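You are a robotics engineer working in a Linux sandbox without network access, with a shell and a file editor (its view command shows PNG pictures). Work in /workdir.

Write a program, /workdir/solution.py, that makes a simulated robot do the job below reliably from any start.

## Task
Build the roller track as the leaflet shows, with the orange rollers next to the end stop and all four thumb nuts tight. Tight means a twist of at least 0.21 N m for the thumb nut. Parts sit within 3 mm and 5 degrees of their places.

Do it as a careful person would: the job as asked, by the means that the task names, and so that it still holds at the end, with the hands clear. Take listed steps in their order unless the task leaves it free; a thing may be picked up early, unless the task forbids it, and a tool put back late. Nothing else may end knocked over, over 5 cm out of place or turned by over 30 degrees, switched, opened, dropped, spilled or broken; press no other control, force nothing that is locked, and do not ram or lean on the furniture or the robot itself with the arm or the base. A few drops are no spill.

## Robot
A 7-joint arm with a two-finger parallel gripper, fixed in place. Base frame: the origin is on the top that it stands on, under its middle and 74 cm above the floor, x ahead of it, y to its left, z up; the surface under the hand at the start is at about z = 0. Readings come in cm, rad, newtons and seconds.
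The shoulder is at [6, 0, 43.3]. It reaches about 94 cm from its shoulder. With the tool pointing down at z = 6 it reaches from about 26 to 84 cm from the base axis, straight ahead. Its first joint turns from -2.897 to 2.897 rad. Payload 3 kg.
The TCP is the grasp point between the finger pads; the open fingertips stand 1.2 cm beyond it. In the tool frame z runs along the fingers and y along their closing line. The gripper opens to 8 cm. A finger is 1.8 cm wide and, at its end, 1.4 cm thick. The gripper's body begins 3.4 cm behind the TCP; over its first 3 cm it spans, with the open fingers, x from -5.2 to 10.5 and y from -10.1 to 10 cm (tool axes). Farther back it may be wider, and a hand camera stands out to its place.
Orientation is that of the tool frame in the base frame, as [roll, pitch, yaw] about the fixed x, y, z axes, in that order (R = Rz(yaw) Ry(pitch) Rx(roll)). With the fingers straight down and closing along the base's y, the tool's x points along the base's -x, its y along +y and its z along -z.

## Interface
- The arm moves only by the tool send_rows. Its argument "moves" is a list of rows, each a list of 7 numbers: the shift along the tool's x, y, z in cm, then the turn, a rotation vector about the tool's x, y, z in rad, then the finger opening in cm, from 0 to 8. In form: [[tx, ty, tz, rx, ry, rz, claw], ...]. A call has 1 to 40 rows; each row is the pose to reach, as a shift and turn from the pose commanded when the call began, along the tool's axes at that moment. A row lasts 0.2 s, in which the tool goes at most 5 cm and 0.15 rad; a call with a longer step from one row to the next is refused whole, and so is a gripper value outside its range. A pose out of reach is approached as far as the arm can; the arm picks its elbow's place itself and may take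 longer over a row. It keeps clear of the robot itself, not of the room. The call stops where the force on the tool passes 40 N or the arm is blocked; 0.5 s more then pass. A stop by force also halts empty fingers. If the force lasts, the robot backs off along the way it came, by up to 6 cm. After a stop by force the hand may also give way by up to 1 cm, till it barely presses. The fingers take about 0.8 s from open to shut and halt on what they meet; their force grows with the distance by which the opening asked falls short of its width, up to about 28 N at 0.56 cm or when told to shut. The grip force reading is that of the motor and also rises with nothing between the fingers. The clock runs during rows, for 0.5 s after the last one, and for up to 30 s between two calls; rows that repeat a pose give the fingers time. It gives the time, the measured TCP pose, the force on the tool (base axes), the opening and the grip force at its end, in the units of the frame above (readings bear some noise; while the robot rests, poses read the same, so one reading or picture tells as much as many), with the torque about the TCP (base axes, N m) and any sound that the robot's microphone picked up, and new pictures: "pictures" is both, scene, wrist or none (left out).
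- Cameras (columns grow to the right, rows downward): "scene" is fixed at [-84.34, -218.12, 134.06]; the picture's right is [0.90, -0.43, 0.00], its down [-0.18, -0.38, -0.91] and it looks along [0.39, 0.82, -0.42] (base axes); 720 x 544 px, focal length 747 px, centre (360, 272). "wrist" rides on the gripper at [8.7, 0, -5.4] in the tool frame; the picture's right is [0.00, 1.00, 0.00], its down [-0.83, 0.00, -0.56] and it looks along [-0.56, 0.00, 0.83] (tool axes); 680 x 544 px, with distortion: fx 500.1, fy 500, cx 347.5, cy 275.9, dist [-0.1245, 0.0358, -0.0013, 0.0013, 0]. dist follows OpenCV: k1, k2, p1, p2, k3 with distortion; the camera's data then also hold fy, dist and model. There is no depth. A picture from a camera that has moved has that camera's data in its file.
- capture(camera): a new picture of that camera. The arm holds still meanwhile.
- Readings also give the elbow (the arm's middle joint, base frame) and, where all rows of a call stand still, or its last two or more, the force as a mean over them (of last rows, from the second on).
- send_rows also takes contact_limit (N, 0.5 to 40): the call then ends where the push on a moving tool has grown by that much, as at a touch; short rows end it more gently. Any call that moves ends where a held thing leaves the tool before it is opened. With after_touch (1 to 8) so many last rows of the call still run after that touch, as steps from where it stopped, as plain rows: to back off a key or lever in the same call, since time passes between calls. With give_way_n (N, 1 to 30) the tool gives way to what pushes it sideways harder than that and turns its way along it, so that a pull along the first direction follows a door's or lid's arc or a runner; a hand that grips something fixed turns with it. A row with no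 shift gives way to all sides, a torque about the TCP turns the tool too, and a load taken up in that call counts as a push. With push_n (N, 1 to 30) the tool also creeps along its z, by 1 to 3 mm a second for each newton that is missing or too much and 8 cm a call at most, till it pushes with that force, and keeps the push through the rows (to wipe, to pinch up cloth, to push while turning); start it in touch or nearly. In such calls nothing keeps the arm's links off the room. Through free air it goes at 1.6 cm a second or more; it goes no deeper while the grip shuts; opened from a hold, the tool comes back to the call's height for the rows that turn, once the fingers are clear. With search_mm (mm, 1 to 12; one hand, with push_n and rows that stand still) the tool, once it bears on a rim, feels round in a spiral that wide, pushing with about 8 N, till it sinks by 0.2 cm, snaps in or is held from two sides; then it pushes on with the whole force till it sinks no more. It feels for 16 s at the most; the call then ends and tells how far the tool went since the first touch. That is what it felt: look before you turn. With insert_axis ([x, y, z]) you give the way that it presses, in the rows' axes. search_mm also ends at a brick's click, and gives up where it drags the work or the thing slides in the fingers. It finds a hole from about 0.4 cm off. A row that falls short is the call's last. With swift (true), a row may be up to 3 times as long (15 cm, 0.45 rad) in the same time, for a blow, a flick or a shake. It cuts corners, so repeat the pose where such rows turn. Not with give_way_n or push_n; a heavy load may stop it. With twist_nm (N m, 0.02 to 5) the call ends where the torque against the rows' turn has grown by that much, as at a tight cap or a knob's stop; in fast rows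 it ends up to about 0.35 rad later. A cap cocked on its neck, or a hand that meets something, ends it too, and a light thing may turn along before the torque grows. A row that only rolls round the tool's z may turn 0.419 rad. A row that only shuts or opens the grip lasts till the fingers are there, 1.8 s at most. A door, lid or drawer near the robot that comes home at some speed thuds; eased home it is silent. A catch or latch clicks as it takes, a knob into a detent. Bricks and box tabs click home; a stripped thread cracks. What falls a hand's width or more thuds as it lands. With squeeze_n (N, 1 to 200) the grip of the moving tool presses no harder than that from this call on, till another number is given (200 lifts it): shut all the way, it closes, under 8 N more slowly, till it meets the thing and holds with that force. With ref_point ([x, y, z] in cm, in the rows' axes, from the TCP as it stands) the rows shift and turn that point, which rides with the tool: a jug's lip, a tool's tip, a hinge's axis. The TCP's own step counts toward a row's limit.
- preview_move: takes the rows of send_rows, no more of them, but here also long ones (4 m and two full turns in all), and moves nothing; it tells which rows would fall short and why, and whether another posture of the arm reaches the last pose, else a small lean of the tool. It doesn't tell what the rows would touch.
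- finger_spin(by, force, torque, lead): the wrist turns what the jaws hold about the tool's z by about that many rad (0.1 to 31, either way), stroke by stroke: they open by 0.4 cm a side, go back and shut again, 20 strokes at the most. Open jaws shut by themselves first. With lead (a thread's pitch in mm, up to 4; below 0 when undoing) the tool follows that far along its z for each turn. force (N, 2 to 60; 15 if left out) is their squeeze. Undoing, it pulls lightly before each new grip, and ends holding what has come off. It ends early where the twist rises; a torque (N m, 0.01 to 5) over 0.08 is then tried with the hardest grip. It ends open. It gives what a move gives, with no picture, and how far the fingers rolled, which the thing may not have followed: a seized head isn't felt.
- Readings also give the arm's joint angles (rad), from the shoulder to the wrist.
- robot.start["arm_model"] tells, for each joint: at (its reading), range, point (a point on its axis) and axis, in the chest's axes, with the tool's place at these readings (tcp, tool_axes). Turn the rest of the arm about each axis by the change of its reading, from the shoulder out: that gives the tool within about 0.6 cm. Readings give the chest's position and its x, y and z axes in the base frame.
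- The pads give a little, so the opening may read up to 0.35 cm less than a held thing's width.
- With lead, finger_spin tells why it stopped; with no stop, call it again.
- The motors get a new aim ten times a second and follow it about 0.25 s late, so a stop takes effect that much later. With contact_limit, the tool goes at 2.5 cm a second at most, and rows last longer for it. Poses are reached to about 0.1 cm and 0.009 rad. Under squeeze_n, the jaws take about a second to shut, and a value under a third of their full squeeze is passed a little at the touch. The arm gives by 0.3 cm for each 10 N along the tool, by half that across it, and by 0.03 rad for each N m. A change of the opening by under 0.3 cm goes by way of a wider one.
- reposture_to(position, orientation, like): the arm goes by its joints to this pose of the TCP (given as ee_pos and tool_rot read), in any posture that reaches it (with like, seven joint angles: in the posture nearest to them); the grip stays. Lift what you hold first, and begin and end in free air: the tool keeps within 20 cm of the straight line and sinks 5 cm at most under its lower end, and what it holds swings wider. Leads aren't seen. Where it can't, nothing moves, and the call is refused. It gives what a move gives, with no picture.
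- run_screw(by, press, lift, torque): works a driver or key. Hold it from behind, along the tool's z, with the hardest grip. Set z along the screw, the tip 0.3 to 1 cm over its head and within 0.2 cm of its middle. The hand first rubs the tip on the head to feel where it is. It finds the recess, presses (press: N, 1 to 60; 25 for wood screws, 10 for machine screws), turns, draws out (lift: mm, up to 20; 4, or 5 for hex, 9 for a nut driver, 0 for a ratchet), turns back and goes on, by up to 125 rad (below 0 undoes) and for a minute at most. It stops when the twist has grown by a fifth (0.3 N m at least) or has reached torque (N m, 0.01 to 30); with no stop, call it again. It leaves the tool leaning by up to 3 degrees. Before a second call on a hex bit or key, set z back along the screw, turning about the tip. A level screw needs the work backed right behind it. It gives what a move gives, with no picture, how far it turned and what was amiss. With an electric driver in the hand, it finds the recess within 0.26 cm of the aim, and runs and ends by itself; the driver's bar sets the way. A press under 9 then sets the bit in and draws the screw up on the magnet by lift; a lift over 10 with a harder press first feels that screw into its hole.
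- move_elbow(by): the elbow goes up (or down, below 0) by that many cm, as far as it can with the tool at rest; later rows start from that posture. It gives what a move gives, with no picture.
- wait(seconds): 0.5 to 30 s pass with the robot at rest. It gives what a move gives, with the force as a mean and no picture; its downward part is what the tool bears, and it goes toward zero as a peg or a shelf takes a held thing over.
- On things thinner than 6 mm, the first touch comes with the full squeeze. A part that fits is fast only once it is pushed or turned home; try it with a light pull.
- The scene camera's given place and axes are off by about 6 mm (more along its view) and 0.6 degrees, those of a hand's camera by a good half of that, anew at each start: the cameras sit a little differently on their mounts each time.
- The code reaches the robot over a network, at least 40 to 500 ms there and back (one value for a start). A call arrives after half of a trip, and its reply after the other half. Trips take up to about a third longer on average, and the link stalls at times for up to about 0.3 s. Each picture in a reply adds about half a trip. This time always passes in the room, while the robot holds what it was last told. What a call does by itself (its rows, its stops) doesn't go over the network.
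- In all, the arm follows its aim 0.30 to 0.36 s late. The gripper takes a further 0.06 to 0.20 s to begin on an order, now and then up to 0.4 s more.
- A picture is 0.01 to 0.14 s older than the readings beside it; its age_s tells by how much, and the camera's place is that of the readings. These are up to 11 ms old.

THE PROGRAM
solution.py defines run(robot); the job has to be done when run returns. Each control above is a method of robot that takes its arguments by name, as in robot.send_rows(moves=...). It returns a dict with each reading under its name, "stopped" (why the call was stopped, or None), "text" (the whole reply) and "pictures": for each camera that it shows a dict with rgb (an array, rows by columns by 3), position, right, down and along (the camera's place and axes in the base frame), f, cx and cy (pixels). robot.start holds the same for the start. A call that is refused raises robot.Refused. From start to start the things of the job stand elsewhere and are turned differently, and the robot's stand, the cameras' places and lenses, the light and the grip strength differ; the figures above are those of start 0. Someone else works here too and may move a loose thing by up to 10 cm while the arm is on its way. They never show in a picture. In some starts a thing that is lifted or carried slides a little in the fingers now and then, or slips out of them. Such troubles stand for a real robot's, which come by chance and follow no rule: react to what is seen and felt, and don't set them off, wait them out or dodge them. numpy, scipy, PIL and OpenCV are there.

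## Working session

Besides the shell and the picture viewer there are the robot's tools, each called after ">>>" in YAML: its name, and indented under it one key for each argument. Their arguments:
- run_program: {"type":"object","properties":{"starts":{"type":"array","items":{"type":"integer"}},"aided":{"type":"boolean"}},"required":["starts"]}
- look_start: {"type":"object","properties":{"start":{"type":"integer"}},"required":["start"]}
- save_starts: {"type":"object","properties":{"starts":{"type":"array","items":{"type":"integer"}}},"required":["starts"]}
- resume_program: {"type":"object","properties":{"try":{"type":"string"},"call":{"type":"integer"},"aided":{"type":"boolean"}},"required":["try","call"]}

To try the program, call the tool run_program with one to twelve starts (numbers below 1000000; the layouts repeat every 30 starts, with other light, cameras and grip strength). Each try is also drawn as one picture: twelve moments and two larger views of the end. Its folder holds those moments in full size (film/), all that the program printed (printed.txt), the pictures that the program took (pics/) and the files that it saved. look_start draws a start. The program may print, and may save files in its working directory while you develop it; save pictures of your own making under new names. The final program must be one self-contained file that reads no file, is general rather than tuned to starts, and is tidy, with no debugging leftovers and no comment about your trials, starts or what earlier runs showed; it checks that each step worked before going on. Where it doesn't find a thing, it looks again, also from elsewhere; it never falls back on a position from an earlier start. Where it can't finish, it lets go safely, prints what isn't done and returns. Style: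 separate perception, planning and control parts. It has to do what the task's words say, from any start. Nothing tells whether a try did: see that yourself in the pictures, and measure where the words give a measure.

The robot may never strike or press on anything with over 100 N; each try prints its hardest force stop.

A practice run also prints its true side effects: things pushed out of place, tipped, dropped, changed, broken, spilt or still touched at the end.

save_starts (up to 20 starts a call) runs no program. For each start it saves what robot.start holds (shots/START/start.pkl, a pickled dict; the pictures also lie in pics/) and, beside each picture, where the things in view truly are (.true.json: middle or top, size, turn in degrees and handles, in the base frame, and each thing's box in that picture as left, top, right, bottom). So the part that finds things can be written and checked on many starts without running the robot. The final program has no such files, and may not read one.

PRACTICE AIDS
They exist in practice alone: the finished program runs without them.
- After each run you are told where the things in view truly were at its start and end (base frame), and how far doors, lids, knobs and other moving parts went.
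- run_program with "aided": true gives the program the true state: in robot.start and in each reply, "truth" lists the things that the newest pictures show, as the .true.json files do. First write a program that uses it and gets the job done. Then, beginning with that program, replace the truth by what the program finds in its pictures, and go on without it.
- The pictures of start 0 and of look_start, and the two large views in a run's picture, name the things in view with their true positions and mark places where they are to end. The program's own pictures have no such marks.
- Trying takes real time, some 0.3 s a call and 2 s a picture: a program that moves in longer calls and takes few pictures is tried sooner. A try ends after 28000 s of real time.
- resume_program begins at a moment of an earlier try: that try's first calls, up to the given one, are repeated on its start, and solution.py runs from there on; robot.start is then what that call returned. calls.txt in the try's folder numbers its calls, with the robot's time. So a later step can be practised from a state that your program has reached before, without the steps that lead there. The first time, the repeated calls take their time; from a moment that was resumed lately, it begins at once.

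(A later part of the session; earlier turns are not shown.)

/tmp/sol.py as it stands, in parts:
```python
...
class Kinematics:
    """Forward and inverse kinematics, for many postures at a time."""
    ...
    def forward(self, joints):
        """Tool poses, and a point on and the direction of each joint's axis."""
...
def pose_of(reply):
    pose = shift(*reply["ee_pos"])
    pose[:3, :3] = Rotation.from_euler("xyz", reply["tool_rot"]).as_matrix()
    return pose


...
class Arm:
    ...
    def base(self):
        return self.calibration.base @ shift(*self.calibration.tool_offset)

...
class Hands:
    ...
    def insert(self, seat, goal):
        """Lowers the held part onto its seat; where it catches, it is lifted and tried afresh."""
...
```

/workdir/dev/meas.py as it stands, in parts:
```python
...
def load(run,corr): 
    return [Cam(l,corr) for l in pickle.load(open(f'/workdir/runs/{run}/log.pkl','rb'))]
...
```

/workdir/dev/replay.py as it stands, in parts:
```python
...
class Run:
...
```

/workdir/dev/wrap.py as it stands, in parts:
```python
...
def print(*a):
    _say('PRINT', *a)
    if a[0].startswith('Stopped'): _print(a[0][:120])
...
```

```bash
cd /workdir; cat src/10_parts.py; cat dev/stuck.py
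```

```text
# =============================================================================
# The parts: their sizes, their outlines and the room they take
# =============================================================================

CUES = ("blue", "yellow", "red", "orange", "seam", "steel", "black", "light", "any")

RAIL_LENGTH, RAIL_INNER, RAIL_OUTER, RAIL_TOP = 47.0, 7.2, 9.8, 5.0
NOTCHES = 4.6 * np.arange(-4, 5)
ROLLER_SEAT = 4.25
SLOT, SLOT_FLOOR = 21.7, 2.0
STUD_ACROSS, STUD_ALONG, STUD_TOP = 8.7, 16.1, 7.8
ROLLER_RADIUS, ROLLER_BODY, ROLLER_CAPS, ROLLER_LENGTH = 1.4, 13.2, 13.96, 16.6
CAP_RADIUS = 1.35
STOP_SIZE = (16.6, 0.6, 7.5)
BAR_SIZE = (40.0, 2.2, 1.8)
NUT_RADIUS, NUT_COLLAR, NUT_HEIGHT, NUT_HEAD, THREAD_PITCH = 1.4, 0.8, 1.6, 1.1, 0.1
LEAFLET_WIDTH, LEAFLET_HEIGHT, LEAFLET_RUN, LEAFLET_DEPTH = 42.0, 26.5, 15.3, 19.6

UP = np.array([0.0, 0.0, 1.0])
NOTHING = np.zeros(3)


def edge(start, end, outward, faces, cue, spacing):
    """Samples along an edge; they show where just one of the two faces is in sight.

    Each sample is a row: point, tangent, outward direction, the faces' normals, cue, rounding.
    """
    length = np.linalg.norm(end - start)
    count = max(1, round(length / spacing))
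    return [[*(start + (end - start) * (k + 0.5) / count), *((end - start) / length),
             *outward, *faces[0], *faces[1], CUES.index(cue), 0.0] for k in range(count)]


def polygon_sides(points, height):
    """Start, end and outward normal of each side of a counter-clockwise polygon."""
    points = np.c_[points, np.full(len(points), height)]
    for start, end in zip(points, np.roll(points, -1, 0)):
        normal = np.cross(end - start, UP)
        yield start, end, normal / np.linalg.norm(normal)


def prism_outline(points, low, high, cue, spacing, bottom=True):
    sides = list(polygon_sides(points, low))
    rise, rows = UP * (high - low), []
    for (start, end, normal), (_, _, before) in zip(sides, sides[-1:] + sides):
        rows += edge(start + rise, end + rise, normal + UP, (normal, UP), cue, spacing)
        rows += edge(start, start + rise, normal + before, (normal, before), cue, spacing / 2)
        if bottom:
            rows += edge(start, end, normal - UP, (normal, -UP), cue, spacing)
    return np.array(rows)


def rim_outline(points, height, cue, spacing, hole=False):
    """The border of an upward face, or of a hole in it."""
    return np.array([row for start, end, normal in polygon_sides(points, height)
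                     for row in edge(start, end, -normal if hole else normal, (UP, NOTHING), cue, spacing)])


def moved_outline(pose, outline):
    result = outline.copy()
    result[:, :15] = (outline[:, :15].reshape(-1, 3) @ pose[:3, :3].T).reshape(-1, 15)
    result[:, :3] += pose[:3, 3]
    return result


def circle(radius, count=24, x=0.0):
    angles = 2 * np.pi * np.arange(count) / count
    return np.c_[x + radius * np.cos(angles), radius * np.sin(angles)]


def rectangle(length, width):
    return np.array([[1, -1], [1, 1], [-1, 1], [-1, -1]]) * [length / 2, width / 2]


def box_outline(solid, cue, spacing):
    pose, half, rounding = solid
    outline = prism_outline(rectangle(*(2 * half[:2])), -half[2], half[2], cue, spacing)
    outline[:, 16] = rounding
    return moved_outline(pose, outline)


@dataclass(frozen=True, eq=False)
class Kind:
    """A kind of part, as it lies: its origin is its middle, and the fingers take it across its width, along y."""
    name: str
    outline: np.ndarray
    solids: list
    width: float = 0.0
    height: float = 0.0
    symmetry: int = 2
    fallen_from: "Kind" = None

    @property
    def upright(self):
        return self.fallen_from or self

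    def fallen(self, attitude, width, height, symmetry):
        """This kind as it lies when it has fallen over."""
        return Kind(self.name, moved_outline(attitude, self.outline), placed(attitude, self.solids), width, height, symmetry, self)

    def from_close_by(self, origin=np.eye(4)):
        """This kind with its own axes at the given pose, and with any contrast taken for a grey edge."""
        outline = moved_outline(origin, self.outline)
        outline[outline[:, 15] >= CUES.index("steel"), 15] = CUES.index("any")
        return Kind(self.name, outline, placed(origin, self.solids))


@dataclass(eq=False)
class Thing:
    kind: Kind
    pose: np.ndarray
    support: float = 1.0

    @property
    def solids(self):
        return placed(self.pose, self.kind.solids)

    @property
    def place(self):
        return self.pose[:3, 3]

    def meets(self, other):
        """Whether this thing reaches so far into the other one that both cannot be real."""
        return Space(other.solids).room([self.pose], self.kind.solids)[0] < -0.28 * min(self.kind.width, self.kind.height)


def frame_kind():
    def rails(top):
        return [span((side * RAIL_INNER, side * RAIL_OUTER), (-RAIL_LENGTH / 2, RAIL_LENGTH / 2), (0, top))
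                for side in (-1, 1)]

    bevel = 0.08
    ties = [span((-RAIL_INNER, RAIL_INNER), (side * 16, side * 19), (0, 0.55)) for side in (-1, 1)]
    outline = np.vstack([box_outline(solid, "blue", 0.7) for solid in rails(RAIL_TOP - bevel) + ties])
    return Kind("frame", outline, rails(RAIL_TOP) + ties)


def roller_kind(name, cue):
    """Each half of a roller shows the flanks of its body, a black cap, and the seam between them."""
    sides = list(polygon_sides(circle(ROLLER_RADIUS, 36), 0.0))
    body = UP * ROLLER_BODY / 2
    rows = list(prism_outline(circle(CAP_RADIUS, 36), ROLLER_BODY / 2, ROLLER_CAPS / 2, "black", 0.2, bottom=False))
    for (start, end, normal), (_, _, before) in zip(sides, sides[-1:] + sides):
        rows += edge(start, start + 0.95 * body, normal + before, (normal, before), cue, 0.5)
        rows += edge(start + body, end + body, -UP, (normal, NOTHING), "seam", 0.25)
    outline = [moved_outline(turn(y=side * np.pi / 2), np.array(rows)) for side in (-1, 1)]
    # The solid is a little slim, as a finger may brush a roller in its cradle.
    solids = [box(NOTHING, (ROLLER_CAPS + 1.2, 2.4, 2 * ROLLER_RADIUS), 1.15), box(NOTHING, (ROLLER_LENGTH, 0.8, 0.8), 0.3)]
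    return Kind(name, np.vstack(outline), solids, 2 * ROLLER_RADIUS, 2 * ROLLER_RADIUS)


def bar_kind():
    solid = box(NOTHING, BAR_SIZE, 0.07)
    holes = [rim_outline(circle(0.42, 20, side * STUD_ALONG), BAR_SIZE[2] / 2, "light", 1.0, hole=True)
             for side in (-1, 1)]
    return Kind("guide bar", np.vstack([box_outline(solid, "yellow", 0.4), *holes]), [solid], *BAR_SIZE[1:])


def nut_kind():
    """The outline is that of a skin drawn over the head and the narrow collar under it."""
    top, neck = NUT_HEIGHT / 2, NUT_HEIGHT / 2 - NUT_HEAD
    head = circle(NUT_RADIUS - 0.03)
    outline = [prism_outline(head, neck, top, "black", 0.4, bottom=False),
               rim_outline(circle(0.35, 16), top, "light", 1.0, hole=True)]
    for (start, end, normal), collar in zip(polygon_sides(head, neck), polygon_sides(circle(NUT_COLLAR), -top)):
        slope = (normal * (neck + top) - UP * (NUT_RADIUS - NUT_COLLAR)) / np.hypot(neck + top, NUT_RADIUS - NUT_COLLAR)
        outline += [edge(start, end, normal + slope, (normal, slope), "black", 0.4),
                    edge(*collar[:2], slope - UP, (slope, -UP), "black", 0.4)]
    solid = box(NOTHING, (2 * NUT_RADIUS, 2 * NUT_RADIUS, NUT_HEIGHT), 0.7)
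    return Kind("thumb nut", np.vstack(outline), [solid], 2 * NUT_RADIUS - 0.1, NUT_HEIGHT, 12)


def leaflet_kind():
    """The leaflet's origin is the middle of its front foot; its face leans back along x.

    Its two sides make the outline, as the foot lies in the frame's shadow.
    """
    slant = np.hypot(LEAFLET_HEIGHT, LEAFLET_RUN)
    face = shift(LEAFLET_RUN / 2, 0, LEAFLET_HEIGHT / 2) @ turn(y=-np.arctan2(LEAFLET_HEIGHT, LEAFLET_RUN))
    border = rim_outline(rectangle(0.9 * slant, LEAFLET_WIDTH), 0.0, "steel", 0.5)
    outline = moved_outline(face, border[np.abs(border[:, 7]) > 0.5])
    solids = [*placed(face, [span((-slant / 2, slant / 2), (-LEAFLET_WIDTH / 2, LEAFLET_WIDTH / 2), (-4, 0))]),
              span((LEAFLET_RUN, LEAFLET_DEPTH), (-LEAFLET_WIDTH / 2, LEAFLET_WIDTH / 2), (0, LEAFLET_HEIGHT - 2))]
    return Kind("leaflet", outline, solids)


FRAME, BAR, NUT, LEAFLET = frame_kind(), bar_kind(), nut_kind(), leaflet_kind()
STEEL_ROLLER, ORANGE_ROLLER = roller_kind("steel roller", "steel"), roller_kind("orange roller", "orange")
STOP = Kind("end stop", box_outline(box(NOTHING, STOP_SIZE, 0.14), "red", 0.25), [box(NOTHING, STOP_SIZE)], *STOP_SIZE[1:])
ROLLERS = (STEEL_ROLLER, ORANGE_ROLLER)
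PARTS = (*ROLLERS, STOP, BAR, NUT)

NUT_ASLANT = NUT.fallen(turn(y=0.73), NUT.width, 2.2, 1)
NUT_ON_EDGE = NUT.fallen(turn(y=np.pi / 2), NUT.width, NUT.width, 1)
NUT_ON_HEAD = NUT.fallen(turn(y=np.pi), NUT.width, NUT.height, 2)
FLAT_STOP = STOP.fallen(turn(x=np.pi / 2), STOP.height, STOP.width, 2)
UPENDED_STOP = STOP.fallen(turn(y=np.pi / 2), STOP.width, STOP_SIZE[0], 2)

STUDS = [box((x, y, (RAIL_TOP + STUD_TOP) / 2), (0.6, 0.6, STUD_TOP - RAIL_TOP), 0.25)
         for x in (-STUD_ACROSS, STUD_ACROSS) for y in (-STUD_ALONG, STUD_ALONG)]

# What a roller and the stop are delivered in, relative to the table under their middle.
CRADLE = [span((-8.6, 8.6), (-2.2, 2.2), (0, 0.5)), *[span((side * 7.2, side * 8.6), (-2.2, 2.2), (0, 2.9)) for side in (-1, 1)]]
HOLDER = [span((-5.7, 5.7), (-1.8, 1.8), (0, 3.0))]

# The robot's own shape: the stand in base axes, the hand in tool axes.
STAND = [span((-30, 14.7), (-13, 21.6), (7, 10)), box((0, 0, 0), (22, 22, 28), 10.0),
         span((-15, 15.8), (-11, 11), (10, 50), 8.0)]
PALM = [span((-2.0, 2.0), (-10.15, 10.15), (-3.4, -12.6)), span((-2.5, 2.5), (-10.15, 10.15), (-4.2, -12.6)),
        span((-3.2, 3.2), (-10.15, 10.15), (-6.0, -12.6)), span((-5.2, 0), (-2.6, 2.6), (-4.4, -9.0)),
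        span((3, 10.6), (-2.0, 2.0), (-5.0, -10.5)), span((-6.0, 6.0), (-6.0, 6.0), (-9, -29), 4.0)]
FINGERTIP = 1.2


def fingers(opening):
    return [solid for side in (-1, 1) for solid in (
        span((-0.9, 0.9), (side * opening / 2, side * (opening / 2 + 1.4)), (-0.7, FINGERTIP), 0.1),
        span((-1.0, 1.0), (side * (opening / 2 + 0.3), side * (opening / 2 + 1.9)), (-1.6, -0.7), 0.4),
        span((-1.05, 1.05), (side * opening / 2, side * (opening / 2 + 2.7)), (-3.4, -1.5), 0.4))]


def hand(opening):
    return PALM + fingers(opening)


def in_hand(tool, pose):
    """A part's pose in the tool's axes once the pads have centred it and squared it up."""
    held = inverse(tool) @ pose
    across = np.array([0.0, np.copysign(1.0, held[1, 1]), 0.0])
    up = held[:3, 2] * [1, 0, 1]
    up /= np.linalg.norm(up)
    held[:3, :3] = np.c_[np.cross(across, up), across, up]
    held[1, 3] = 0.0
    return held
"""replans the 'cannot get at' moments: RUNS"""
import sys; sys.path.insert(0,'/workdir/dev')
from replay import *
KN={v:k for k,v in KINDS.items()}
def cases(pats,what='cannot get at'):
    for d in sum((sorted(glob.glob('/workdir/runs/'+a)) for a in pats),[]):
        try: R=Run(d)
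        except Exception: continue
        seen=set()
        for i,sn in enumerate(R.snaps):
            if sn['tag']=='trouble' and what in sn['what']:
                adv=[x for x in R.snaps[:i] if x['tag']=='advance'][-1]; P=R.planner(adv); seat=[s for s in P.bench.seats if s.name==adv['seat']][0]
                T=P.bench.of_kind(seat.kind); key=(seat.kind.name,len(T))
                if key in seen: continue
                seen.add(key); yield d[-11:],R,P,seat,T
def desc(t): return '%s%s y%.2f t%s'%(KN[t.kind],t.place.round(1),heading(t.pose),t.pose[2,:2].round(2))
if __name__=='__main__':
    for name,R,P,seat,T in cases(sys.argv[1:]):
        t0=time.time(); s=P.next_step(T,seat)
        print(name,[desc(t) for t in T],'->',None if s is None else ('drag',(s.end-s.touch)[:3,3].round(1)) if isinstance(s,Drag) else (s.seat.name,step_between(s.thing.pose@turn(x=np.pi),s.grip.pose).round(2),s.grip.opening),'%.0fs'%(time.time()-t0),flush=True)
```

View /workdir/runs/028_start273/film.png

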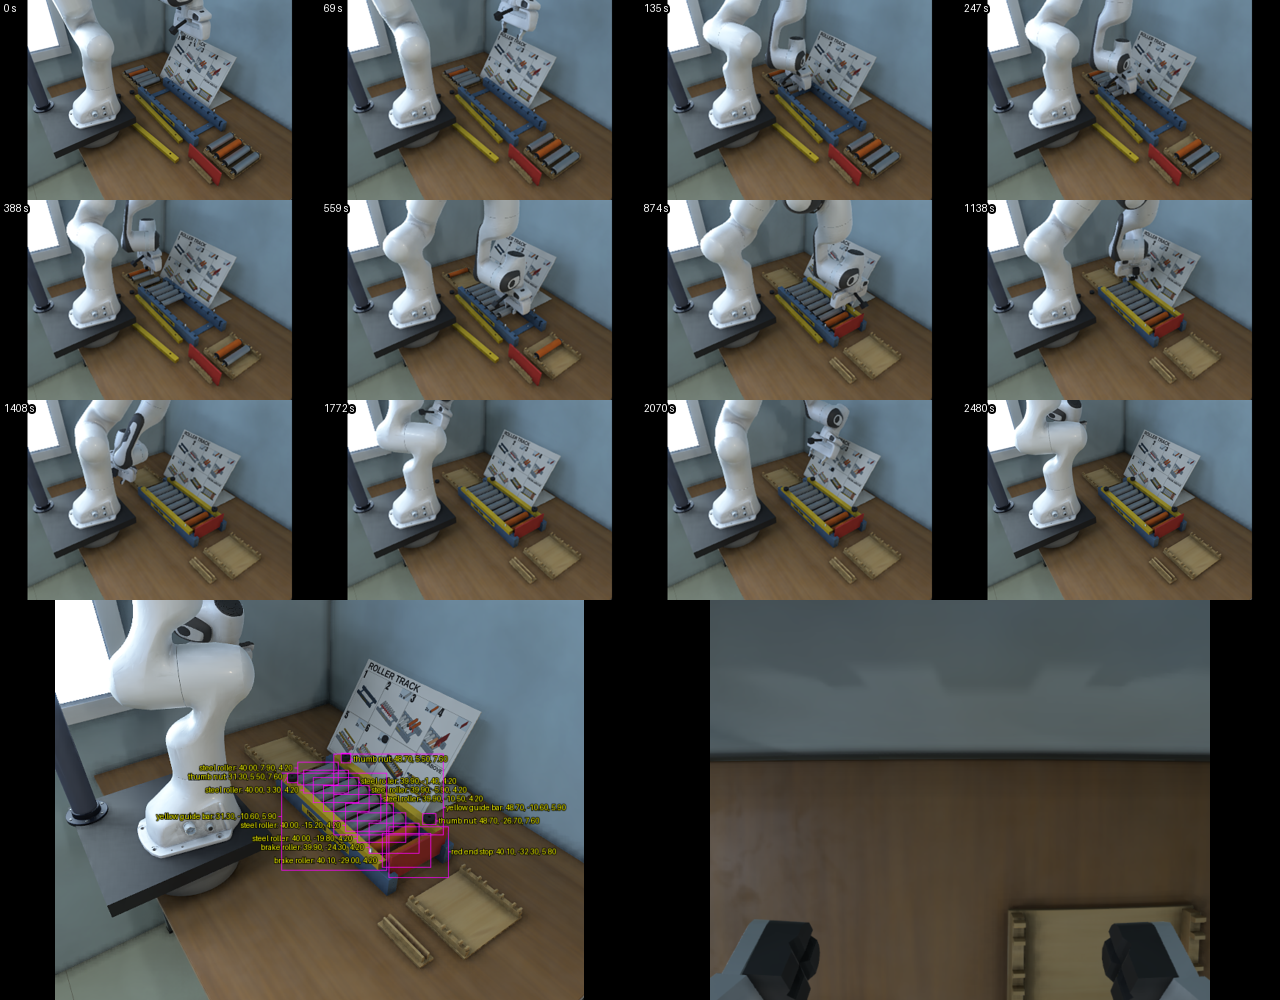

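```bash
cd /workdir; cat > /tmp/a.py <<'E'
import glob,re
n=0;tot={}
for f in sorted(glob.glob('/workdir/runs/02*/trace.txt')+glob.glob('/workdir/runs/01[5-9]*/trace.txt')):
    L=open(f).read().split('\n'); take=None
    for i,l in enumerate(L):
        if '] take ' in l: take=l
        if '] grip ' in l and take:
            kind=take.split('take ')[1][:7]
            tot[kind]=tot.get(kind,0)+1
            if 'grip False' in l:
                nxt=next((x for x in L[i:] if '] add '+kind in x),'')
                print(f.split('/')[3],take.split('take ')[1][:85],'|',l.split('] ',1)[1][:30],'|',nxt.split('add ')[-1][:32])
            take=None
print(tot)
E
python /tmp/a.py | sed 's/-0\.0\b/0/g; s/\b0\.0\b/0/g; s/, /,/g; s/  */ /g'; cat > /tmp/b.py <<'E'
import sys; sys.path.insert(0,'/workdir/dev')
from replay import *
r=Run('028_start273')
for l in r.log:
    if l['tag']=='call' and l['call'] in (778,779): print(l['o'].get('text'))
E
python /tmp/b.py; grep -c "is not where it was\|has moved" runs/027*/trace.txt runs/02[0-4]*/trace.txt | grep -v ":0"
```

```text
{}
t: 1398.4
ee_pos: [20.28, 16.89, 1.83]
tool_rot: [-3.135, 0.253, 0.009]
force: [0.8, 0.6, 0.2]
torque: [-0.01, -0.01, 0.01]
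finger_gap: 4.94
finger_force: 0.0
joint angles: [0.394, 0.817, 0.059, 2.484, -2.372, -0.099, -0.344]
elbow: [32.2, 11.51, 58.79]
joints allow a turn about the tool's z of: [0.524, -0.698]
chest position: [0.01, 0.01, 43.3]
chest axes: [[1.0, 0.0, 0.0], [0.0, 1.0, 0.0], [0.0, 0.0, 1.0]]
t: 1400.0
ee_pos: [20.28, 16.89, 1.82]
tool_rot: [-3.135, 0.253, 0.009]
force: [-0.6, -0.2, -0.6]
mean force: [0.17, 0.19, -0.31]
torque: [0.02, 0.01, -0.01]
finger_gap: 0.0
finger_force: 24.7
joint angles: [0.394, 0.817, 0.059, 2.484, -2.372, -0.098, -0.344]
elbow: [32.08, 11.5, 58.93]
joints allow a turn about the tool's z of: [0.524, -0.698]
chest position: [0.01, 0.01, 43.3]
chest axes: [[1.0, 0.0, 0.0], [0.0, 1.0, 0.0], [0.0, 0.0, 1.0]]
runs/027_start204/trace.txt:2
runs/027_start205/trace.txt:2
runs/021_start13/trace.txt:4
runs/021_start20/trace.txt:1
runs/022_start9/trace.txt:1
runs/024_start0/trace.txt:8
runs/024_start10/trace.txt:1
runs/024_start11/trace.txt:1
runs/024_start14/trace.txt:2
```

```bash
cd /workdir; sed -i "s#/workdir/runs/02\*/trace.txt')+glob.glob('/workdir/runs/01\[5-9\]\*/trace.txt')#/workdir/runs/*/trace.txt')#; s/'\] take '/'take '/; s/'\] grip '/'grip True' in l or 'grip False'/; s/'\] add '+kind/'add '+kind/" /tmp/a.py; sed -i "s/if 'take ' in l: take=l/if re.search(r'\\\\] +take ',l): take=l/; s/if 'grip True' in l or 'grip False' in l and take/if ('grip True' in l or 'grip False' in l) and take/" /tmp/a.py; python /tmp/a.py | sed 's/-0\.0\b/0/g; s/\b0\.0\b/0/g; s/, /,/g; s/  */ /g' | tail -32
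```

```text
021_start20 thumb n [4.95,10.28,0.76] y0.00 s0.96 grip [0,0,-0.7,0,0,-3.14] 5.0 - | grip False 0 32.1 [5.08,1 | thumb n [-3.14,7.41,0.76] y0.0
022_start9 thumb n [-23.22,42.98,0.77] y0.00 s0.99 grip [0,0,-0.7,0,0,1.57] 5.0 | grip False 0.01 20.2 [-23.27 | thumb n [-19.53,48.65,0.76] y0
024_start10 thumb n [-12.96,47.35,0.76] y0.00 s0.95 grip [0,0,-0.7,0,0,-0.79] 5.0 | grip False 0 16.8 [-12.99,| thumb n [-18.83,50.54,0.76] y0
024_start11 thumb n [-17.04,29.09,0.77] y0.00 s0.95 grip [0,0,-0.7,0,0,-1.31] 5.0 | grip False 0.01 20.5 [-17.09 | thumb n [-22.69,33.26,0.75] y0
025_start40 flat st [-15.99,-40.29,2.24] y0.37 s0.96 tilt [0.18,0.01] grip [-2.0,0,-1.05, | grip False 0 27.4 [-18.11,| flat st [-13.81,-47.71,1.78] y
025_start47 flat st [-15.45,-40.76,1.87] y0.50 s0.68 tilt [0.15,0] grip [-2.0,0,-1.05, | grip False 4.06 31.1 [-17.43 | flat st [-14.66,-42.21,1.98] y
025_start47 flat st [-14.82,-42.29,1.97] y0.78 s0.98 tilt [0.18,0] grip [0,0,-1.05,- | grip False 0 0 [-15.61, | flat st [-14.85,-42.08,1.92] y
025_start54 thumb n [-22.3,41.66,0.75] y0.00 s0.94 grip [0,0,-0.7,0,0,-1.57] 5.0 - | grip False 0 22.8 [-22.25,| thumb n [8.7,16.1,7.6] y1.57 s
026_start76 head nu [-12.98,37.26,1.1] y0.01 s0.94 tilt [0.15,-0.09] grip [0.24,0.24,-0.93, | grip False 2.13 25.2 [-12.71 | 
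027_start204 thumb n [-14.0,26.04,0.75] y0.00 s1.00 grip [0,0,-0.7,0,0,0] 5.0 -> | grip False 0 26.6 [-14.11,| thumb n [-16.48,35.45,0.75] y0
027_start205 thumb n [-15.97,47.33,0.76] y0.00 s0.99 grip [0,0,-0.7,0,0,-1.57] 5.0 | grip False 0.03 23.8 [-15.92 | thumb n [-21.54,45.53,0.76] y0
028_start254 thumb n [-13.98,26.14,0.76] y0.00 s0.96 grip [0,0,-0.7,0,0,-2.88] 5.0 | grip False 0 26.4 [-14.0, | thumb n [-11.89,35.6,0.76] y0.
028_start273 thumb n [-19.9,27.45,0.77] y0.00 s1.00 grip [0.17,0,-0.89,0,-0.25,0] 5 | grip False 0 24.7 [-19.7, | thumb n [-29.17,29.82,0.75] y0
{'thumb n': 403,'steel r': 537,'orange ': 152,'end sto': 106,'guide b': 198,'flat st': 13,'upended': 5,'head nu': 4,'edge nu': 11}
```

```bash
cd /workdir; cat src/25_find.py
```

```text
# =============================================================================
# Perception: finding the frame and the parts
# =============================================================================

FRAME_CHROMA = np.array([-0.36, -0.34])
CAMERA_LEEWAY = (0.4, 0.4, 0.4, 0.008, 0.008, 0.008)
TABLE_X, TABLE_Y = (-46.0, 22.0), (-58.0, 64.0)


def frame_shape(x, y):
    x, y = np.abs(x), np.abs(y)
    rails = (x > RAIL_INNER) & (x < RAIL_OUTER) & (y < RAIL_LENGTH / 2)
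    return [rails | ((x < 7) & (y > 16) & (y < 19)), ((x < 5.5) & (y < 14)) | ((x > 11.5) & (x < 13) & (y < 24)),
            (x > 6) & (x < 11) & (y > 24.5) & (y < 27)]


def strip_shape(length, width, flanks, ends):
    """A strip, the two bands beside it and the two patches past its ends."""
    def shape(x, y):
        beside = [(np.abs(x) < length / 2) & (side * y > flanks[0]) & (side * y < flanks[1]) for side in (-1, 1)]
        beyond = [(np.abs(y) < width / 2) & (side * x > ends[0]) & (side * x < ends[1]) for side in (-1, 1)]
        return [(np.abs(x) < length / 2) & (np.abs(y) < width / 2), *beside, *beyond]
    return shape


def nut_shape(x, y):
    radius = np.hypot(x, y)
    ring = (radius > 1.9) & (radius < 2.5)
    return [radius < 1.1, *[ring & (way > 1.3) for way in (x, -x, y, -y)]]


def half_turn(step):
    return np.radians(np.arange(-90, 90, step))


def spot_frame(views):
    """The rough pose of the frame in the views' coordinates, or None."""
    plan = Plan(views, (-10, 85), (-75, 75), 3.0, cell=0.5)
    for pose in plan.search("blue", frame_shape, 29, half_turn(3), 0.15, 3):
        yaw = heading(pose) + (np.pi if pose[:2, 0] @ pose[:2, 3] < 0 else 0.0)
        frame = fit(FRAME, level(*pose[:2, 3], 0.0, yaw), views, (1, 1, 0, 0, 0, 0.05), 16)
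        if frame.support > 0.25:
            return frame.pose
    return None


def calibrate(views):
    """Moves the origin onto the frame, and corrects the camera's mount and colours by it."""
    calibration = views[0].calibration
    tops = np.array([[side * 9.2, y, RAIL_TOP] for side in (-1, 1) for y in np.linspace(-14, 14, 15)])
    chromas = [sample(view.chroma(), view.project(tops)[None])[0, view.shows(tops)] for view in views]
    calibration.cast = np.median(np.vstack(chromas), 0) - FRAME_CHROMA
    frame = Thing(FRAME, np.eye(4))
    for reach in (24, 5):
        frame = fit(FRAME, frame.pose, views, (1, 1, 0.1, 0, 0, 0.02), reach, camera_leeway=CAMERA_LEEWAY)
    calibration.base = inverse(frame.pose) @ calibration.base

    # The camera's reported place is the tool's reading plus the mount plus a small fixed offset.
    slopes = np.vstack([np.hstack([view.reading[:3, :3], np.eye(3)]) for view in views] + [0.3 * np.eye(6)[3:]])
    gaps = np.concatenate([view.told[:3, 3] - view.reading[:3, 3] for view in views] + [NOTHING])
    calibration.tool_offset = np.linalg.lstsq(slopes, gaps, rcond=None)[0][3:]
    return frame.support


def slot_end(views):
    """The end of the frame (-1 or 1 along y) that has the deep slot for the stop."""
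    def darkness(end):
        across = [[side * 7.8, end * (SLOT + step), RAIL_TOP] for side in (-1, 1) for step in (-1.0, 0.0, 1.0)]
        points = np.array(across).reshape(2, 3, 3)
        lights = np.vstack([sample(view.cue("light"), view.project(points))[view.shows(points).all(1)] for view in views])
        return np.mean(lights @ [0.5, -1.0, 0.5]) if len(lights) else 0.0
    return max((-1, 1), key=darkness)


def distinct(things):
    """The best supported things, without those found twice; in doubt, a part stands upright."""
    result = []
    for thing in sorted(things, key=lambda thing: 0.05 * bool(thing.kind.fallen_from) - thing.support):
        if all(np.linalg.norm(thing.place - other.place) > 0.8 * max(thing.kind.width, 2.2) for other in result):
            result.append(thing)
    return result


@dataclass(frozen=True)
class Looks:
    """How a kind of part is searched for, and what support a fit needs: new, known, and to be beyond doubt."""
    cues: tuple
    shape: callable
    radius: float
    yaws: np.ndarray
    usual_height: float
    leeway: tuple
    steps: list
    reach: int
    support: tuple


def roller_looks(cue):
    return Looks((cue,), strip_shape(12, 1.4, (1.7, 2.4), (7.3, 8)), 8.2, half_turn(3), 2.35,
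                 (0.5, 0.5, 0.08, 0, 0, 0.05), either_way(0, 0.4) + either_way(5, 0.06), 8, (0.52, 0.5, 0.72))


LOOKS = {
    STEEL_ROLLER: roller_looks("steel"),
    ORANGE_ROLLER: roller_looks("orange"),
    STOP: Looks(("red",), strip_shape(15, 1.0, (4.5, 5.5), (10, 12)), 13, half_turn(4), 4.33,
                (1, 1, 0.04, 0.03, 0.004, 0.1), either_way(1, 1.0), 20, (0.65, 0.55, 0.88)),
    BAR: Looks(("yellow",), strip_shape(39, 1.6, (1.9, 2.8), (20.7, 22.5)), 23, half_turn(2), 0.85,
               (1, 1, 0.05, 0, 0, 0.1), either_way(0, 1.2), 14, (0.68, 0.6, 0.88)),
    # A nut is darker than the table or, where it lies in deep shadow, at least greyer.
    NUT: Looks(("black", "grey"), nut_shape, 2.6, np.zeros(1), 0.75, (0.5, 0.5, 0.05, 0, 0, 0), [], 8, (0.7, 0.55, 0.85)),
    NUT_ON_HEAD: Looks(("black", "grey"), nut_shape, 2.6, np.zeros(1), 0.75, (0.5, 0.5, 0.05, 0, 0, 0), [], 8, (0.7, 0.55, 0.85)),
    NUT_ASLANT: Looks(("black", "grey"), nut_shape, 2.6, np.zeros(1), 1.1, (0.5, 0.5, 0.05, 0, 0, 0.5),
                      [k * np.pi / 3 * np.eye(6)[5] for k in range(1, 6)], 8, (0.7, 0.55, 0.85)),
    NUT_ON_EDGE: Looks(("black", "grey"), strip_shape(1.0, 2.4, (1.9, 2.5), (1.6, 2.2)), 2.6, half_turn(15), 1.3,
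                       (0.5, 0.5, 0.05, 0, 0, 0.3), [np.pi * np.eye(6)[5]], 8, (0.7, 0.55, 0.85)),
    FLAT_STOP: Looks(("red",), strip_shape(15, 6, (4.5, 5.5), (9.2, 10.5)), 12, half_turn(4), 0.25,
                     (1, 1, 0.05, 0, 0, 0.1), either_way(1, 1.0), 14, (0.65, 0.55, 0.88)),
    UPENDED_STOP: Looks(("red",), strip_shape(6, 1.0, (4.5, 5.5), (6, 8)), 10, half_turn(6), 8.88,
                        (1, 1, 0.04, 0.02, 0.004, 0.1), either_way(1, 1.0), 20, (0.65, 0.55, 0.88)),
}
ASKEW = np.array([0, 0, 1.0, 0.1, 0.1, 0])


def is_askew(thing):
    """Whether a part lies tilted, or higher or lower than parts of its kind usually do."""
    return thing.pose[2, 2] < 0.999 or abs(thing.place[2] - LOOKS[thing.kind].usual_height) > 0.3


def is_certain(thing):
    return thing.support > LOOKS[thing.kind].support[2]


def shade(roller, cue, views, percentile=50):
    """The value of a cue along the middle of a roller; -inf if that is out of sight."""
    points = apply(roller.pose, [[x, 0, 0] for x in np.linspace(-5, 5, 11)])
    shades = [value for view in views for value in sample(view.cue(cue), view.project(points)[None])[0, view.shows(points)]]
    return np.percentile(shades, percentile) if shades else -np.inf


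def refit(thing, views, blockers, known=True, extra_leeway=0.0):
    """The thing as the views show it near its known pose, or None if it is not there."""
    kind, looks = thing.kind, LOOKS[thing.kind]
    views = [view.suited_to(thing.place) for view in views]
    found = best_fit(kind.from_close_by() if known else kind, thing.pose, looks.steps, views,
                     np.add(looks.leeway, extra_leeway), looks.reach, blockers)
    found.kind = kind
    if found.support < looks.support[known] or found.pose[2, 2] < 0.7:
        return None
    return None if kind in ROLLERS and (shade(found, "orange", views) > 0.9) != (kind is ORANGE_ROLLER) else found


def find(kind, views, blockers, askew=False):
    """The parts of a kind that lie as they usually do or, if askew, at any height that two views agree on."""
    looks, found = LOOKS[kind], []
    for height in np.arange(kind.height / 2, 8.0, 1.6) if askew else [looks.usual_height]:
        plan = Plan(views, TABLE_X, TABLE_Y, height + 0.3 * kind.height / 2, 0.4 if looks.radius > 9 else 0.25, blockers)
        for cue in looks.cues:
            for spot in plan.search(cue, looks.shape, looks.radius, looks.yaws, 0.15, int(6 + 50 / looks.radius)):
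                rough = Thing(kind, level(*spot[:2, 3], height, heading(spot)))
                found.append(refit(rough, views, blockers, False, ASKEW * askew))
    return [thing for thing in found if thing and sum(view.covers(thing, blockers) > 0.3 for view in views) > askew]


def find_on_rollers(kind, rollers, views, blockers):
    """The rollers of a kind that lie in the hollow between two others, which is dark when it is empty."""
    found = []
    for pair in itertools.combinations(rollers, 2):
        half_gap = distance(*(roller.pose for roller in pair)) / 2
        if half_gap < 1.8 * ROLLER_RADIUS:
            place = (pair[0].place + pair[1].place) / 2 + UP * np.sqrt(4 * ROLLER_RADIUS ** 2 - half_gap ** 2)
            rough = Thing(kind, level(*place, heading(pair[0].pose)))
            bright = kind is ORANGE_ROLLER or (shade(rough, "steel", views, 25)
                                               > max(shade(roller, "steel", views, 25) for roller in pair) - 0.3)
            fitted = refit(rough, views, blockers) if bright else None
            if fitted:
                found.append(Thing(kind, rough.pose @ shift(step_between(rough.pose, fitted.pose)[0]), fitted.support + 0.1))
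    return found


def find_held(kind, held, view, blockers):
    """A part's pose in the tool's axes, where it may have slid or tipped between the pads; or None."""
    shape, focus = kind.from_close_by(held), apply(view.tool, [4, 0, 0])
    coarse, fine = view.suited_to(focus), view.suited_to(focus, 55)
    slides = itertools.product((0, -0.6, 0.6), np.arange(-0.5, min(kind.height / 2, 4) + 0.6, 0.5),
                               (0, -0.08, 0.08, -0.18, 0.18), (0, -0.04, 0.04))
    best, best_score = None, 0.62
    for x, z, pitch, twist in sorted(slides, key=lambda slide: np.abs(slide) @ (2, 1, 8, 50)):
        if kind.upright is NUT and (x or pitch or twist):
            continue
        leeway = (0.08, 0.05, 0.3, 0, 0, 0) if kind.upright is NUT else (0.3, 0.03, 0.3, abs(twist), 0.05, 0.003 + abs(twist))
        rough = fit(shape, view.tool @ shift(x, 0, z) @ turn(0, pitch, twist), [coarse], leeway, 10, blockers)
        if rough.support > 0.6:
            found = fit(shape, rough.pose, [fine], leeway, 5, blockers)
            score = found.support - 0.04 * np.abs(step_between(view.tool, found.pose)) @ (1, 1, 1, 8, 8, 8)
            if score > best_score:
                best, best_score = inverse(view.tool) @ found.pose @ held, score
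        if best_score > 0.78:
            break
    if best is not None and kind in (STOP, UPENDED_STOP):
        # Seen edge-on, the plate shows only a large slide for certain; the pads keep it square.
        return held if is_small(step_between(held, best), 0.45, 0.06) else in_hand(np.eye(4), best)
    return best


def find_leaflet(views, blockers):
    """Tries places behind the frame for one where the white sheet ends at both of its sides."""
    probes = np.array([[share * LEAFLET_RUN, side * (LEAFLET_WIDTH / 2 + step), share * LEAFLET_HEIGHT]
                       for step in (-1.0, 1.0) for side in (-1, 1) for share in np.linspace(0.1, 0.9, 7)])
    poses = np.array([level(x, y, 0.0, yaw) for x in np.arange(RAIL_OUTER - 0.5, 26, 1.2)
                      for y in np.arange(-25, 25, 0.7) for yaw in np.radians(np.arange(-12, 13, 4))])
    points = np.einsum("nab,kb->nka", poses[:, :3, :3], probes) + poses[:, None, :3, 3]
    scores = np.zeros(len(poses))
    for view in views:
        inner, outer = np.split(sample(view.cue("steel"), view.project(points)), 2, axis=1)
        scores += np.sum(np.clip(inner - outer, -0.3, 0.4) * np.logical_and(*np.split(view.shows(points), 2, axis=1)), 1)
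    leaflet = best_fit(LEAFLET, poses[scores.argmax()], either_way(5, 0.05), views, (1.5, 1.0, 0.0, 0.0, 0.0, 0.08), 16, blockers)
    return leaflet if leaflet.support > 0.6 else None


def table_ends(views):
    """How far the table's colour is seen to go on at both ends of the track."""
    plan = Plan(views, (-22, 6), (-80, 80), 0.0, cell=0.5)
    warmth = plan.image("warm")
    along = plan.origin[1] + plan.cell * np.arange(len(warmth))
    usual = np.median(warmth[plan.seen & (np.abs(along) < 45)[:, None]])
    table = np.mean(plan.seen & (np.abs(warmth - usual) < 0.35), 1) > 0.2
    return [side * np.min(side * along[~table & (side * along > 48)], initial=80) for side in (-1, 1)]
```

```bash
cd /workdir; cat > /tmp/a.py <<'E'
import sys; sys.path.insert(0,'/workdir/dev')
from replay import *
r=Run('028_start273')
print(r.base[:3,3], r.snaps[-1]['ends'])
for l in r.log:
    if l['tag']=='call' and 846<=l['call']<=858:
        o=l['o']; P=r.base@pose_of(o); print(l['call'],l['name'],{k:(np.round(v[0],2).tolist(),v[1]) if k=='moves' else v for k,v in l['kw'].items() if k not in('like','position','orientation')},P[:3,3].round(1),P[:3,2].round(2),P[:3,0].round(2),'F',o['force'], np.round(o['joint angles'],2).tolist())
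        if l['call']==851: print(o['text'])
E
python /tmp/a.py | cut -c1-300; grep -c "arm was blocked" runs/*/trace.txt | grep -v ":0"; python - <<'E'
import json,glob
d=json.load(open(glob.glob('/workdir/shots/3/pics/*scene*.true.json')[0]))
for t in (d if isinstance(d,list) else d.get('things',d)): print({k:v for k,v in t.items() if k!='box'} if 'roller' not in t['name'] else '',end='')
E
```

```text
[-39.98  10.6   -0.17] [np.float64(-60.5), np.float64(60.5)]
846 send_rows {'moves': ([12.42, 5.09, 8.49, 0.0, -0.0, -0.0, 8.0], 6)} [-27.8 -39.9  23.8] [-0.56 -0.   -0.83] [-0.83  0.    0.56] F [-0.2, 0.0, -0.2] [-1.14, 0.3, -0.16, 2.23, -0.68, 0.92, -0.79]
848 reposture_to {} [-26.  -15.6  54.7] [-0.49 -0.28 -0.83] [-0.72 -0.4   0.56] F [-0.6, -0.1, -0.1] [-0.35, -0.98, -0.3, 2.56, -0.76, 1.84, -1.08]
849 reposture_to {} [-23.5  21.   54.8] [-0.17 -0.54 -0.83] [-0.25 -0.79  0.56] F [-0.1, -0.5, -0.2] [0.8, -0.94, 0.14, 2.51, -0.13, 2.11, -0.44]
850 reposture_to {} [-22.4  35.7  26.7] [-0.   -0.56 -0.83] [-0.   -0.83  0.56] F [0.0, 0.9, -0.3] [1.32, -0.17, -0.08, 2.71, -0.21, 1.19, -0.18]
851 send_rows {'moves': ([-2.89, 9.63, -1.97, 0.0, -0.0, -0.0, 8.0], 4)} [-31.1  38.7  27. ] [-0.   -0.56 -0.83] [-0.01 -0.83  0.56] F [0.3, 0.4, -0.4] [1.43, -0.14, 0.06, 2.66, -0.03, 1.22, -0.04]
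t: 1559.9
ee_pos: [8.86, 28.15, 27.15]
tool_rot: [-3.138, -0.599, -1.585]
force: [0.3, 0.4, -0.4]
torque: [0.03, 0.03, 0.0]
finger_gap: 7.98
finger_force: 0.1
joint angles: [1.431, -0.141, 0.063, 2.665, -0.033, 1.215, -0.045]
elbow: [5.98, 3.62, 75.99]
joints allow a turn about the tool's z of: [2.094, -3.665]
the wrist leant on something, up to 35 N
chest position: [0.01, 0.01, 43.3]
chest axes: [[1.0, 0.0001, 0.0], [-0.0001, 1.0, 0.0001], [0.0, -0.0001, 1.0]]
hardest press of base, trunk or arm so far: 35 N
stops so far: 1
stopped in row 4: the arm was blocked (hand on something outside); the commanded pose is now the measured one
852 send_rows {'moves': ([-2.21, 0.92, 2.42, 0.0, -0.0, -0.01, 8.0], 2)} [-31.1  38.9  26.8] [-0.01 -0.56 -0.83] [-0.01 -0.83  0.56] F [-0.1, -0.3, -0.2] [1.43, -0.14, 0.06, 2.67, -0.03, 1.2, -0.04]
853 send_rows {'moves': ([-3.73, -5.14, 2.46, -0.76, 0.25, 1.35, 8.0], 14)} [-31.1  38.9  26.7] [-0.01 -0.56 -0.83] [-0.02 -0.83  0.56] F [0.0, 0.5, 0.4] [1.43, -0.13, 0.06, 2.66, -0.03, 1.2, -0.04]
854 send_rows {'moves': ([-3.19, 3.3, 1.92, 0.68, 0.13, -1.45, 8.0], 14)} [-31.   39.   26.7] [-0.   -0.56 -0.83] [-0.   -0.83  0.56] F [-0.1, -0.1, -0.6] [1.43, -0.13, 0.06, 2.66, -0.04, 1.2, -0.06]
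855 send_rows {'moves': ([-8.02, -2.06, -1.14, -1.0, -0.23, 1.2, 8.0], 14)} [-31.   39.   26.6] [-0.01 -0.56 -0.83] [-0.01 -0.83  0.56] F [0.1, -0.2, 0.5] [1.43, -0.13, 0.06, 2.66, -0.03, 1.2, -0.05]
856 send_rows {'moves': ([-8.07, 6.42, -0.76, 1.07, -0.15, -1.18, 8.0], 14)} [-30.9  39.1  26.6] [-0.   -0.55 -0.83] [-0.   -0.83  0.55] F [-0.5, 0.0, -0.3] [1.43, -0.13, 0.06, 2.67, -0.04, 1.19, -0.06]
857 send_rows {'moves': ([-4.36, -0.97, 3.53, -1.11, -0.45, 1.1, 8.0], 14)} [-29.9  40.7  21.2] [-0.48  0.4  -0.78] [-0.87 -0.24  0.42] F [-0.3, 0.4, 0.1] [1.4, -0.17, -0.13, 2.98, 1.53, 0.6, -0.3]
runs/021_start20/trace.txt:2
runs/022_start13/trace.txt:3
runs/022_start2/trace.txt:5
runs/024_start7/trace.txt:1
runs/025_start37/trace.txt:1
runs/025_start40/trace.txt:3
runs/028_start247/trace.txt:6
runs/028_start273/trace.txt:8
{'name': 'red end stop', 'centre': [25.5, -44.6, 4.4], 'size': [0.6, 16.6, 7.5], 'yaw': 0.0, 'tilt': 0, 'foot_top_z': [0.6, 8.1]}{'name': 'yellow guide bar', 'centre': [17.2, -16.0, 0.9], 'size': [40.0, 2.2, 1.8], 'yaw': -82.0, 'tilt': 0, 'foot_top_z': [0.0, 1.8]}{'name': 'yellow guide bar', 'centre': [28.0, -8.7, 0.9], 'size': [40.0, 2.2, 1.8], 'yaw': 89.0, 'tilt': 0, 'foot_top_z': [0.0, 1.8]}{'name': 'thumb nut', 'centre': [20.6, 34.2, 0.8], 'size': [2.8, 2.8, 1.6], 'yaw': 102.0, 'tilt': 0, 'foot_top_z': [0.0, 1.6]}{'name': 'thumb nut', 'centre': [20.1, 16.9, 0.8], 'size': [2.8, 2.8, 1.6], 'yaw': 79.0, 'tilt': 0, 'foot_top_z': [0.0, 1.6]}{'name': 'thumb nut', 'centre': [17.2, 11.3, 0.8], 'size': [2.8, 2.8, 1.6], 'yaw': 65.0, 'tilt': 0, 'foot_top_z': [0.0, 1.6]}{'name': 'thumb nut', 'centre': [28.0, 15.8, 0.8], 'size': [2.8, 2.8, 1.6], 'yaw': 81.0, 'tilt': 0, 'foot_top_z': [0.0, 1.6]}
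```

```bash
cd /workdir; cat > /tmp/a.py <<'E'
import sys; sys.path.insert(0,'/workdir/dev')
from replay import *
for d in sorted(glob.glob('/workdir/runs/02[4-8]*')):
    try: r=Run(d)
    except Exception as e: continue
    K=Kinematics(r.start); K.base=r.base; last=-9
    for l in r.log:
        if l['tag']=='call' and ('leant' in l['o'].get('text','') or 'blocked' in (l['o']['stopped'] or '')):
            o=l['o']; P=r.base@pose_of(o)
            if l['call']>last+8:
                pts=K.forward(np.array([o['joint angles']]))[1][0]
                print(d[-12:],l['call'],l['name'],P[:3,3].round(0),P[:3,2].round(2),'elb',pts[3].round(0),'wr',pts[5].round(0),pts[6].round(0),'ends',np.round(r.snaps[-1]['ends']),'base y',r.base[1,3].round(0),[x for x in o['text'].split('\n') if 'leant' in x])
            last=l['call']
E
python /tmp/a.py | cut -c1-260
```

```text
s/024_start7 654 send_rows [-17.  45.   5.] [-0.62 -0.36 -0.7 ] elb [-19.  34.  60.] wr [-9. 49. 26.] [-11.  49.  12.] ends [-61.  60.] base y 11.0 ['the forearm leant on something, up to 23 N']
/025_start37 412 send_rows [-17.  45.   4.] [-0.62 -0.36 -0.7 ] elb [-19.  34.  60.] wr [-9. 49. 25.] [-11.  49.  11.] ends [-60.  60.] base y 11.0 ['the forearm leant on something, up to 16 N']
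/025_start40 346 send_rows [-32.  39.  24.] [ 0.   -0.57 -0.82] elb [-34.  17.  75.] wr [-32.  43.  46.] [-32.  44.  32.] ends [-60.  60.] base y 11.0 ['the wrist leant on something, up to 33 N']
/025_start40 545 send_rows [-31.  39.  27.] [-0.   -0.56 -0.83] elb [-34.  15.  76.] wr [-31.  43.  49.] [-31.  44.  35.] ends [-60.  60.] base y 11.0 ['the wrist leant on something, up to 29 N']
028_start243 835 send_rows [-18.  43.   6.] [ 0.62 -0.36 -0.69] elb [-27.  35.  64.] wr [-26.  47.  26.] [-24.  47.  13.] ends [-60.  60.] base y 11.0 ['the wrist leant on something, up to 31 N']
028_start247 406 send_rows [-31.  39.  27.] [ 0.   -0.56 -0.83] elb [-34.  14.  76.] wr [-31.  43.  49.] [-31.  44.  35.] ends [-60.  60.] base y 11.0 ['the wrist leant on something, up to 17 N']
028_start247 1152 reposture_to [-14.  42.   4.] [ 0.39 -0.08 -0.92] elb [-43.  39.  57.] wr [-30.  44.  20.] [-18.  43.  14.] ends [-60.  60.] base y 11.0 ['the forearm leant on something, up to 55 N']
028_start247 1162 send_rows [-19.  44.  10.] [ 0.72 -0.   -0.7 ] elb [-49.  37.  56.] wr [-40.  44.  18.] [-26.  44.  17.] ends [-60.  60.] base y 11.0 ['the forearm leant on something, up to 15 N']
028_start273 851 send_rows [-31.  39.  27.] [-0.   -0.56 -0.83] elb [-34.  14.  76.] wr [-32.  43.  49.] [-31.  44.  35.] ends [-60.  60.] base y 11.0 ['the wrist leant on something, up to 35 N']
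028_start273 1169 send_rows [-31.  39.  27.] [ 0.   -0.56 -0.83] elb [-34.  14.  76.] wr [-31.  43.  49.] [-31.  44.  35.] ends [-60.  60.] base y 11.0 ['the wrist leant on something, up to 21 N']
```

```bash
cd /workdir; sed -i "s/pts=K.forward(np.array(\[o\['joint angles'\]\]))\[1\]\[0\]/pts,ax=[a[0] for a in K.forward(np.array([o['joint angles']]))[1:]]/; s/'ends',np.round(r.snaps\[-1\]\['ends'\]),'base y',r.base\[1,3\].round(0),/'ax6',ax[5].round(2),'ax4',ax[3].round(2),/; s/02\[4-8\]\*/02[458]_start*[70]/" /tmp/a.py; python /tmp/a.py | cut -c1-260; python - <<'E'
import pickle,numpy as np
s=pickle.load(open('/workdir/shots/3/start.pkl','rb')); m=s['arm_model']
for k in m: print(k,np.round(m[k],2).tolist() if not isinstance(m[k],str) else m[k])
E
python - <<'E'
import cv2,numpy as np,glob
ims=[cv2.imread(glob.glob('/workdir/shots/%d/pics/*scene.png'%k)[0])[:400,:560] for k in (3,7,10,0)]
cv2.imwrite('/tmp/m.png',np.vstack([np.hstack(ims[:2]),np.hstack(ims[2:])]))
E
```

```text
s/024_start7 654 send_rows [-17.  45.   5.] [-0.62 -0.36 -0.7 ] elb [-19.  34.  60.] wr [-9. 49. 26.] [-11.  49.  12.] ax6 [-0.58  0.81  0.1 ] ax4 [-0.83  0.55  0.01] ['the forearm leant on something, up to 23 N']
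/025_start37 412 send_rows [-17.  45.   4.] [-0.62 -0.36 -0.7 ] elb [-19.  34.  60.] wr [-9. 49. 25.] [-11.  49.  11.] ax6 [-0.58  0.81  0.1 ] ax4 [-0.84  0.55  0.  ] ['the forearm leant on something, up to 16 N']
/025_start40 346 send_rows [-32.  39.  24.] [ 0.   -0.57 -0.82] elb [-34.  17.  75.] wr [-32.  43.  46.] [-32.  44.  32.] ax6 [-1.    0.04 -0.03] ax4 [-1.    0.06 -0.02] ['the wrist leant on something, up to 33 N']
/025_start40 545 send_rows [-31.  39.  27.] [-0.   -0.56 -0.83] elb [-34.  15.  76.] wr [-31.  43.  49.] [-31.  44.  35.] ax6 [-1.    0.05 -0.03] ax4 [-1.    0.08 -0.01] ['the wrist leant on something, up to 29 N']
028_start247 406 send_rows [-31.  39.  27.] [ 0.   -0.56 -0.83] elb [-34.  14.  76.] wr [-31.  43.  49.] [-31.  44.  35.] ax6 [-1.    0.04 -0.03] ax4 [-1.    0.08 -0.01] ['the wrist leant on something, up to 17 N']
028_start247 1152 reposture_to [-14.  42.   4.] [ 0.39 -0.08 -0.92] elb [-43.  39.  57.] wr [-30.  44.  20.] [-18.  43.  14.] ax6 [ 0.07  1.   -0.06] ax4 [-0.93 -0.12 -0.33] ['the forearm leant on something, up to 55 N']
028_start247 1162 send_rows [-19.  44.  10.] [ 0.72 -0.   -0.7 ] elb [-49.  37.  56.] wr [-40.  44.  18.] [-26.  44.  17.] ax6 [-0.02  1.   -0.03] ax4 [-0.89 -0.37 -0.28] ['the forearm leant on something, up to 15 N']
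at [0.79, -0.19, 0.03, 2.67, 0.01, 0.66, 0.81]
range [[-2.86, 2.86], [-1.73, 1.73], [-2.86, 2.86], [0.1, 3.04], [-2.86, 2.86], [-0.58, 3.12], [-3.65, 2.08]]
point [[6.0, 0.0, 0.0], [6.0, 0.0, 0.0], [1.7, -4.32, 31.01], [7.22, 1.6, 32.6], [27.93, 23.53, 7.45], [27.93, 23.53, 7.45], [34.0, 29.91, -3.25]]
axis [[0.0, 0.0, 1.0], [-0.71, 0.71, 0.0], [-0.14, -0.14, 0.98], [-0.73, 0.68, -0.01], [0.42, 0.45, -0.79], [-0.72, 0.69, 0.0], [0.0, 0.0, -1.0]]Traceback (most recent call last):
  File "<stdin>", line 3, in <module>
    return _wrapfunc(a, 'round', decimals=decimals, out=out)
    return _wrapit(obj, method, *args, **kwds)
    result = getattr(arr, method)(*args, **kwds)
numpy._core._exceptions._UFuncOutputCastingError: Cannot cast ufunc 'multiply' output from dtype('float64') to dtype('bool') with casting rule 'same_kind'
```

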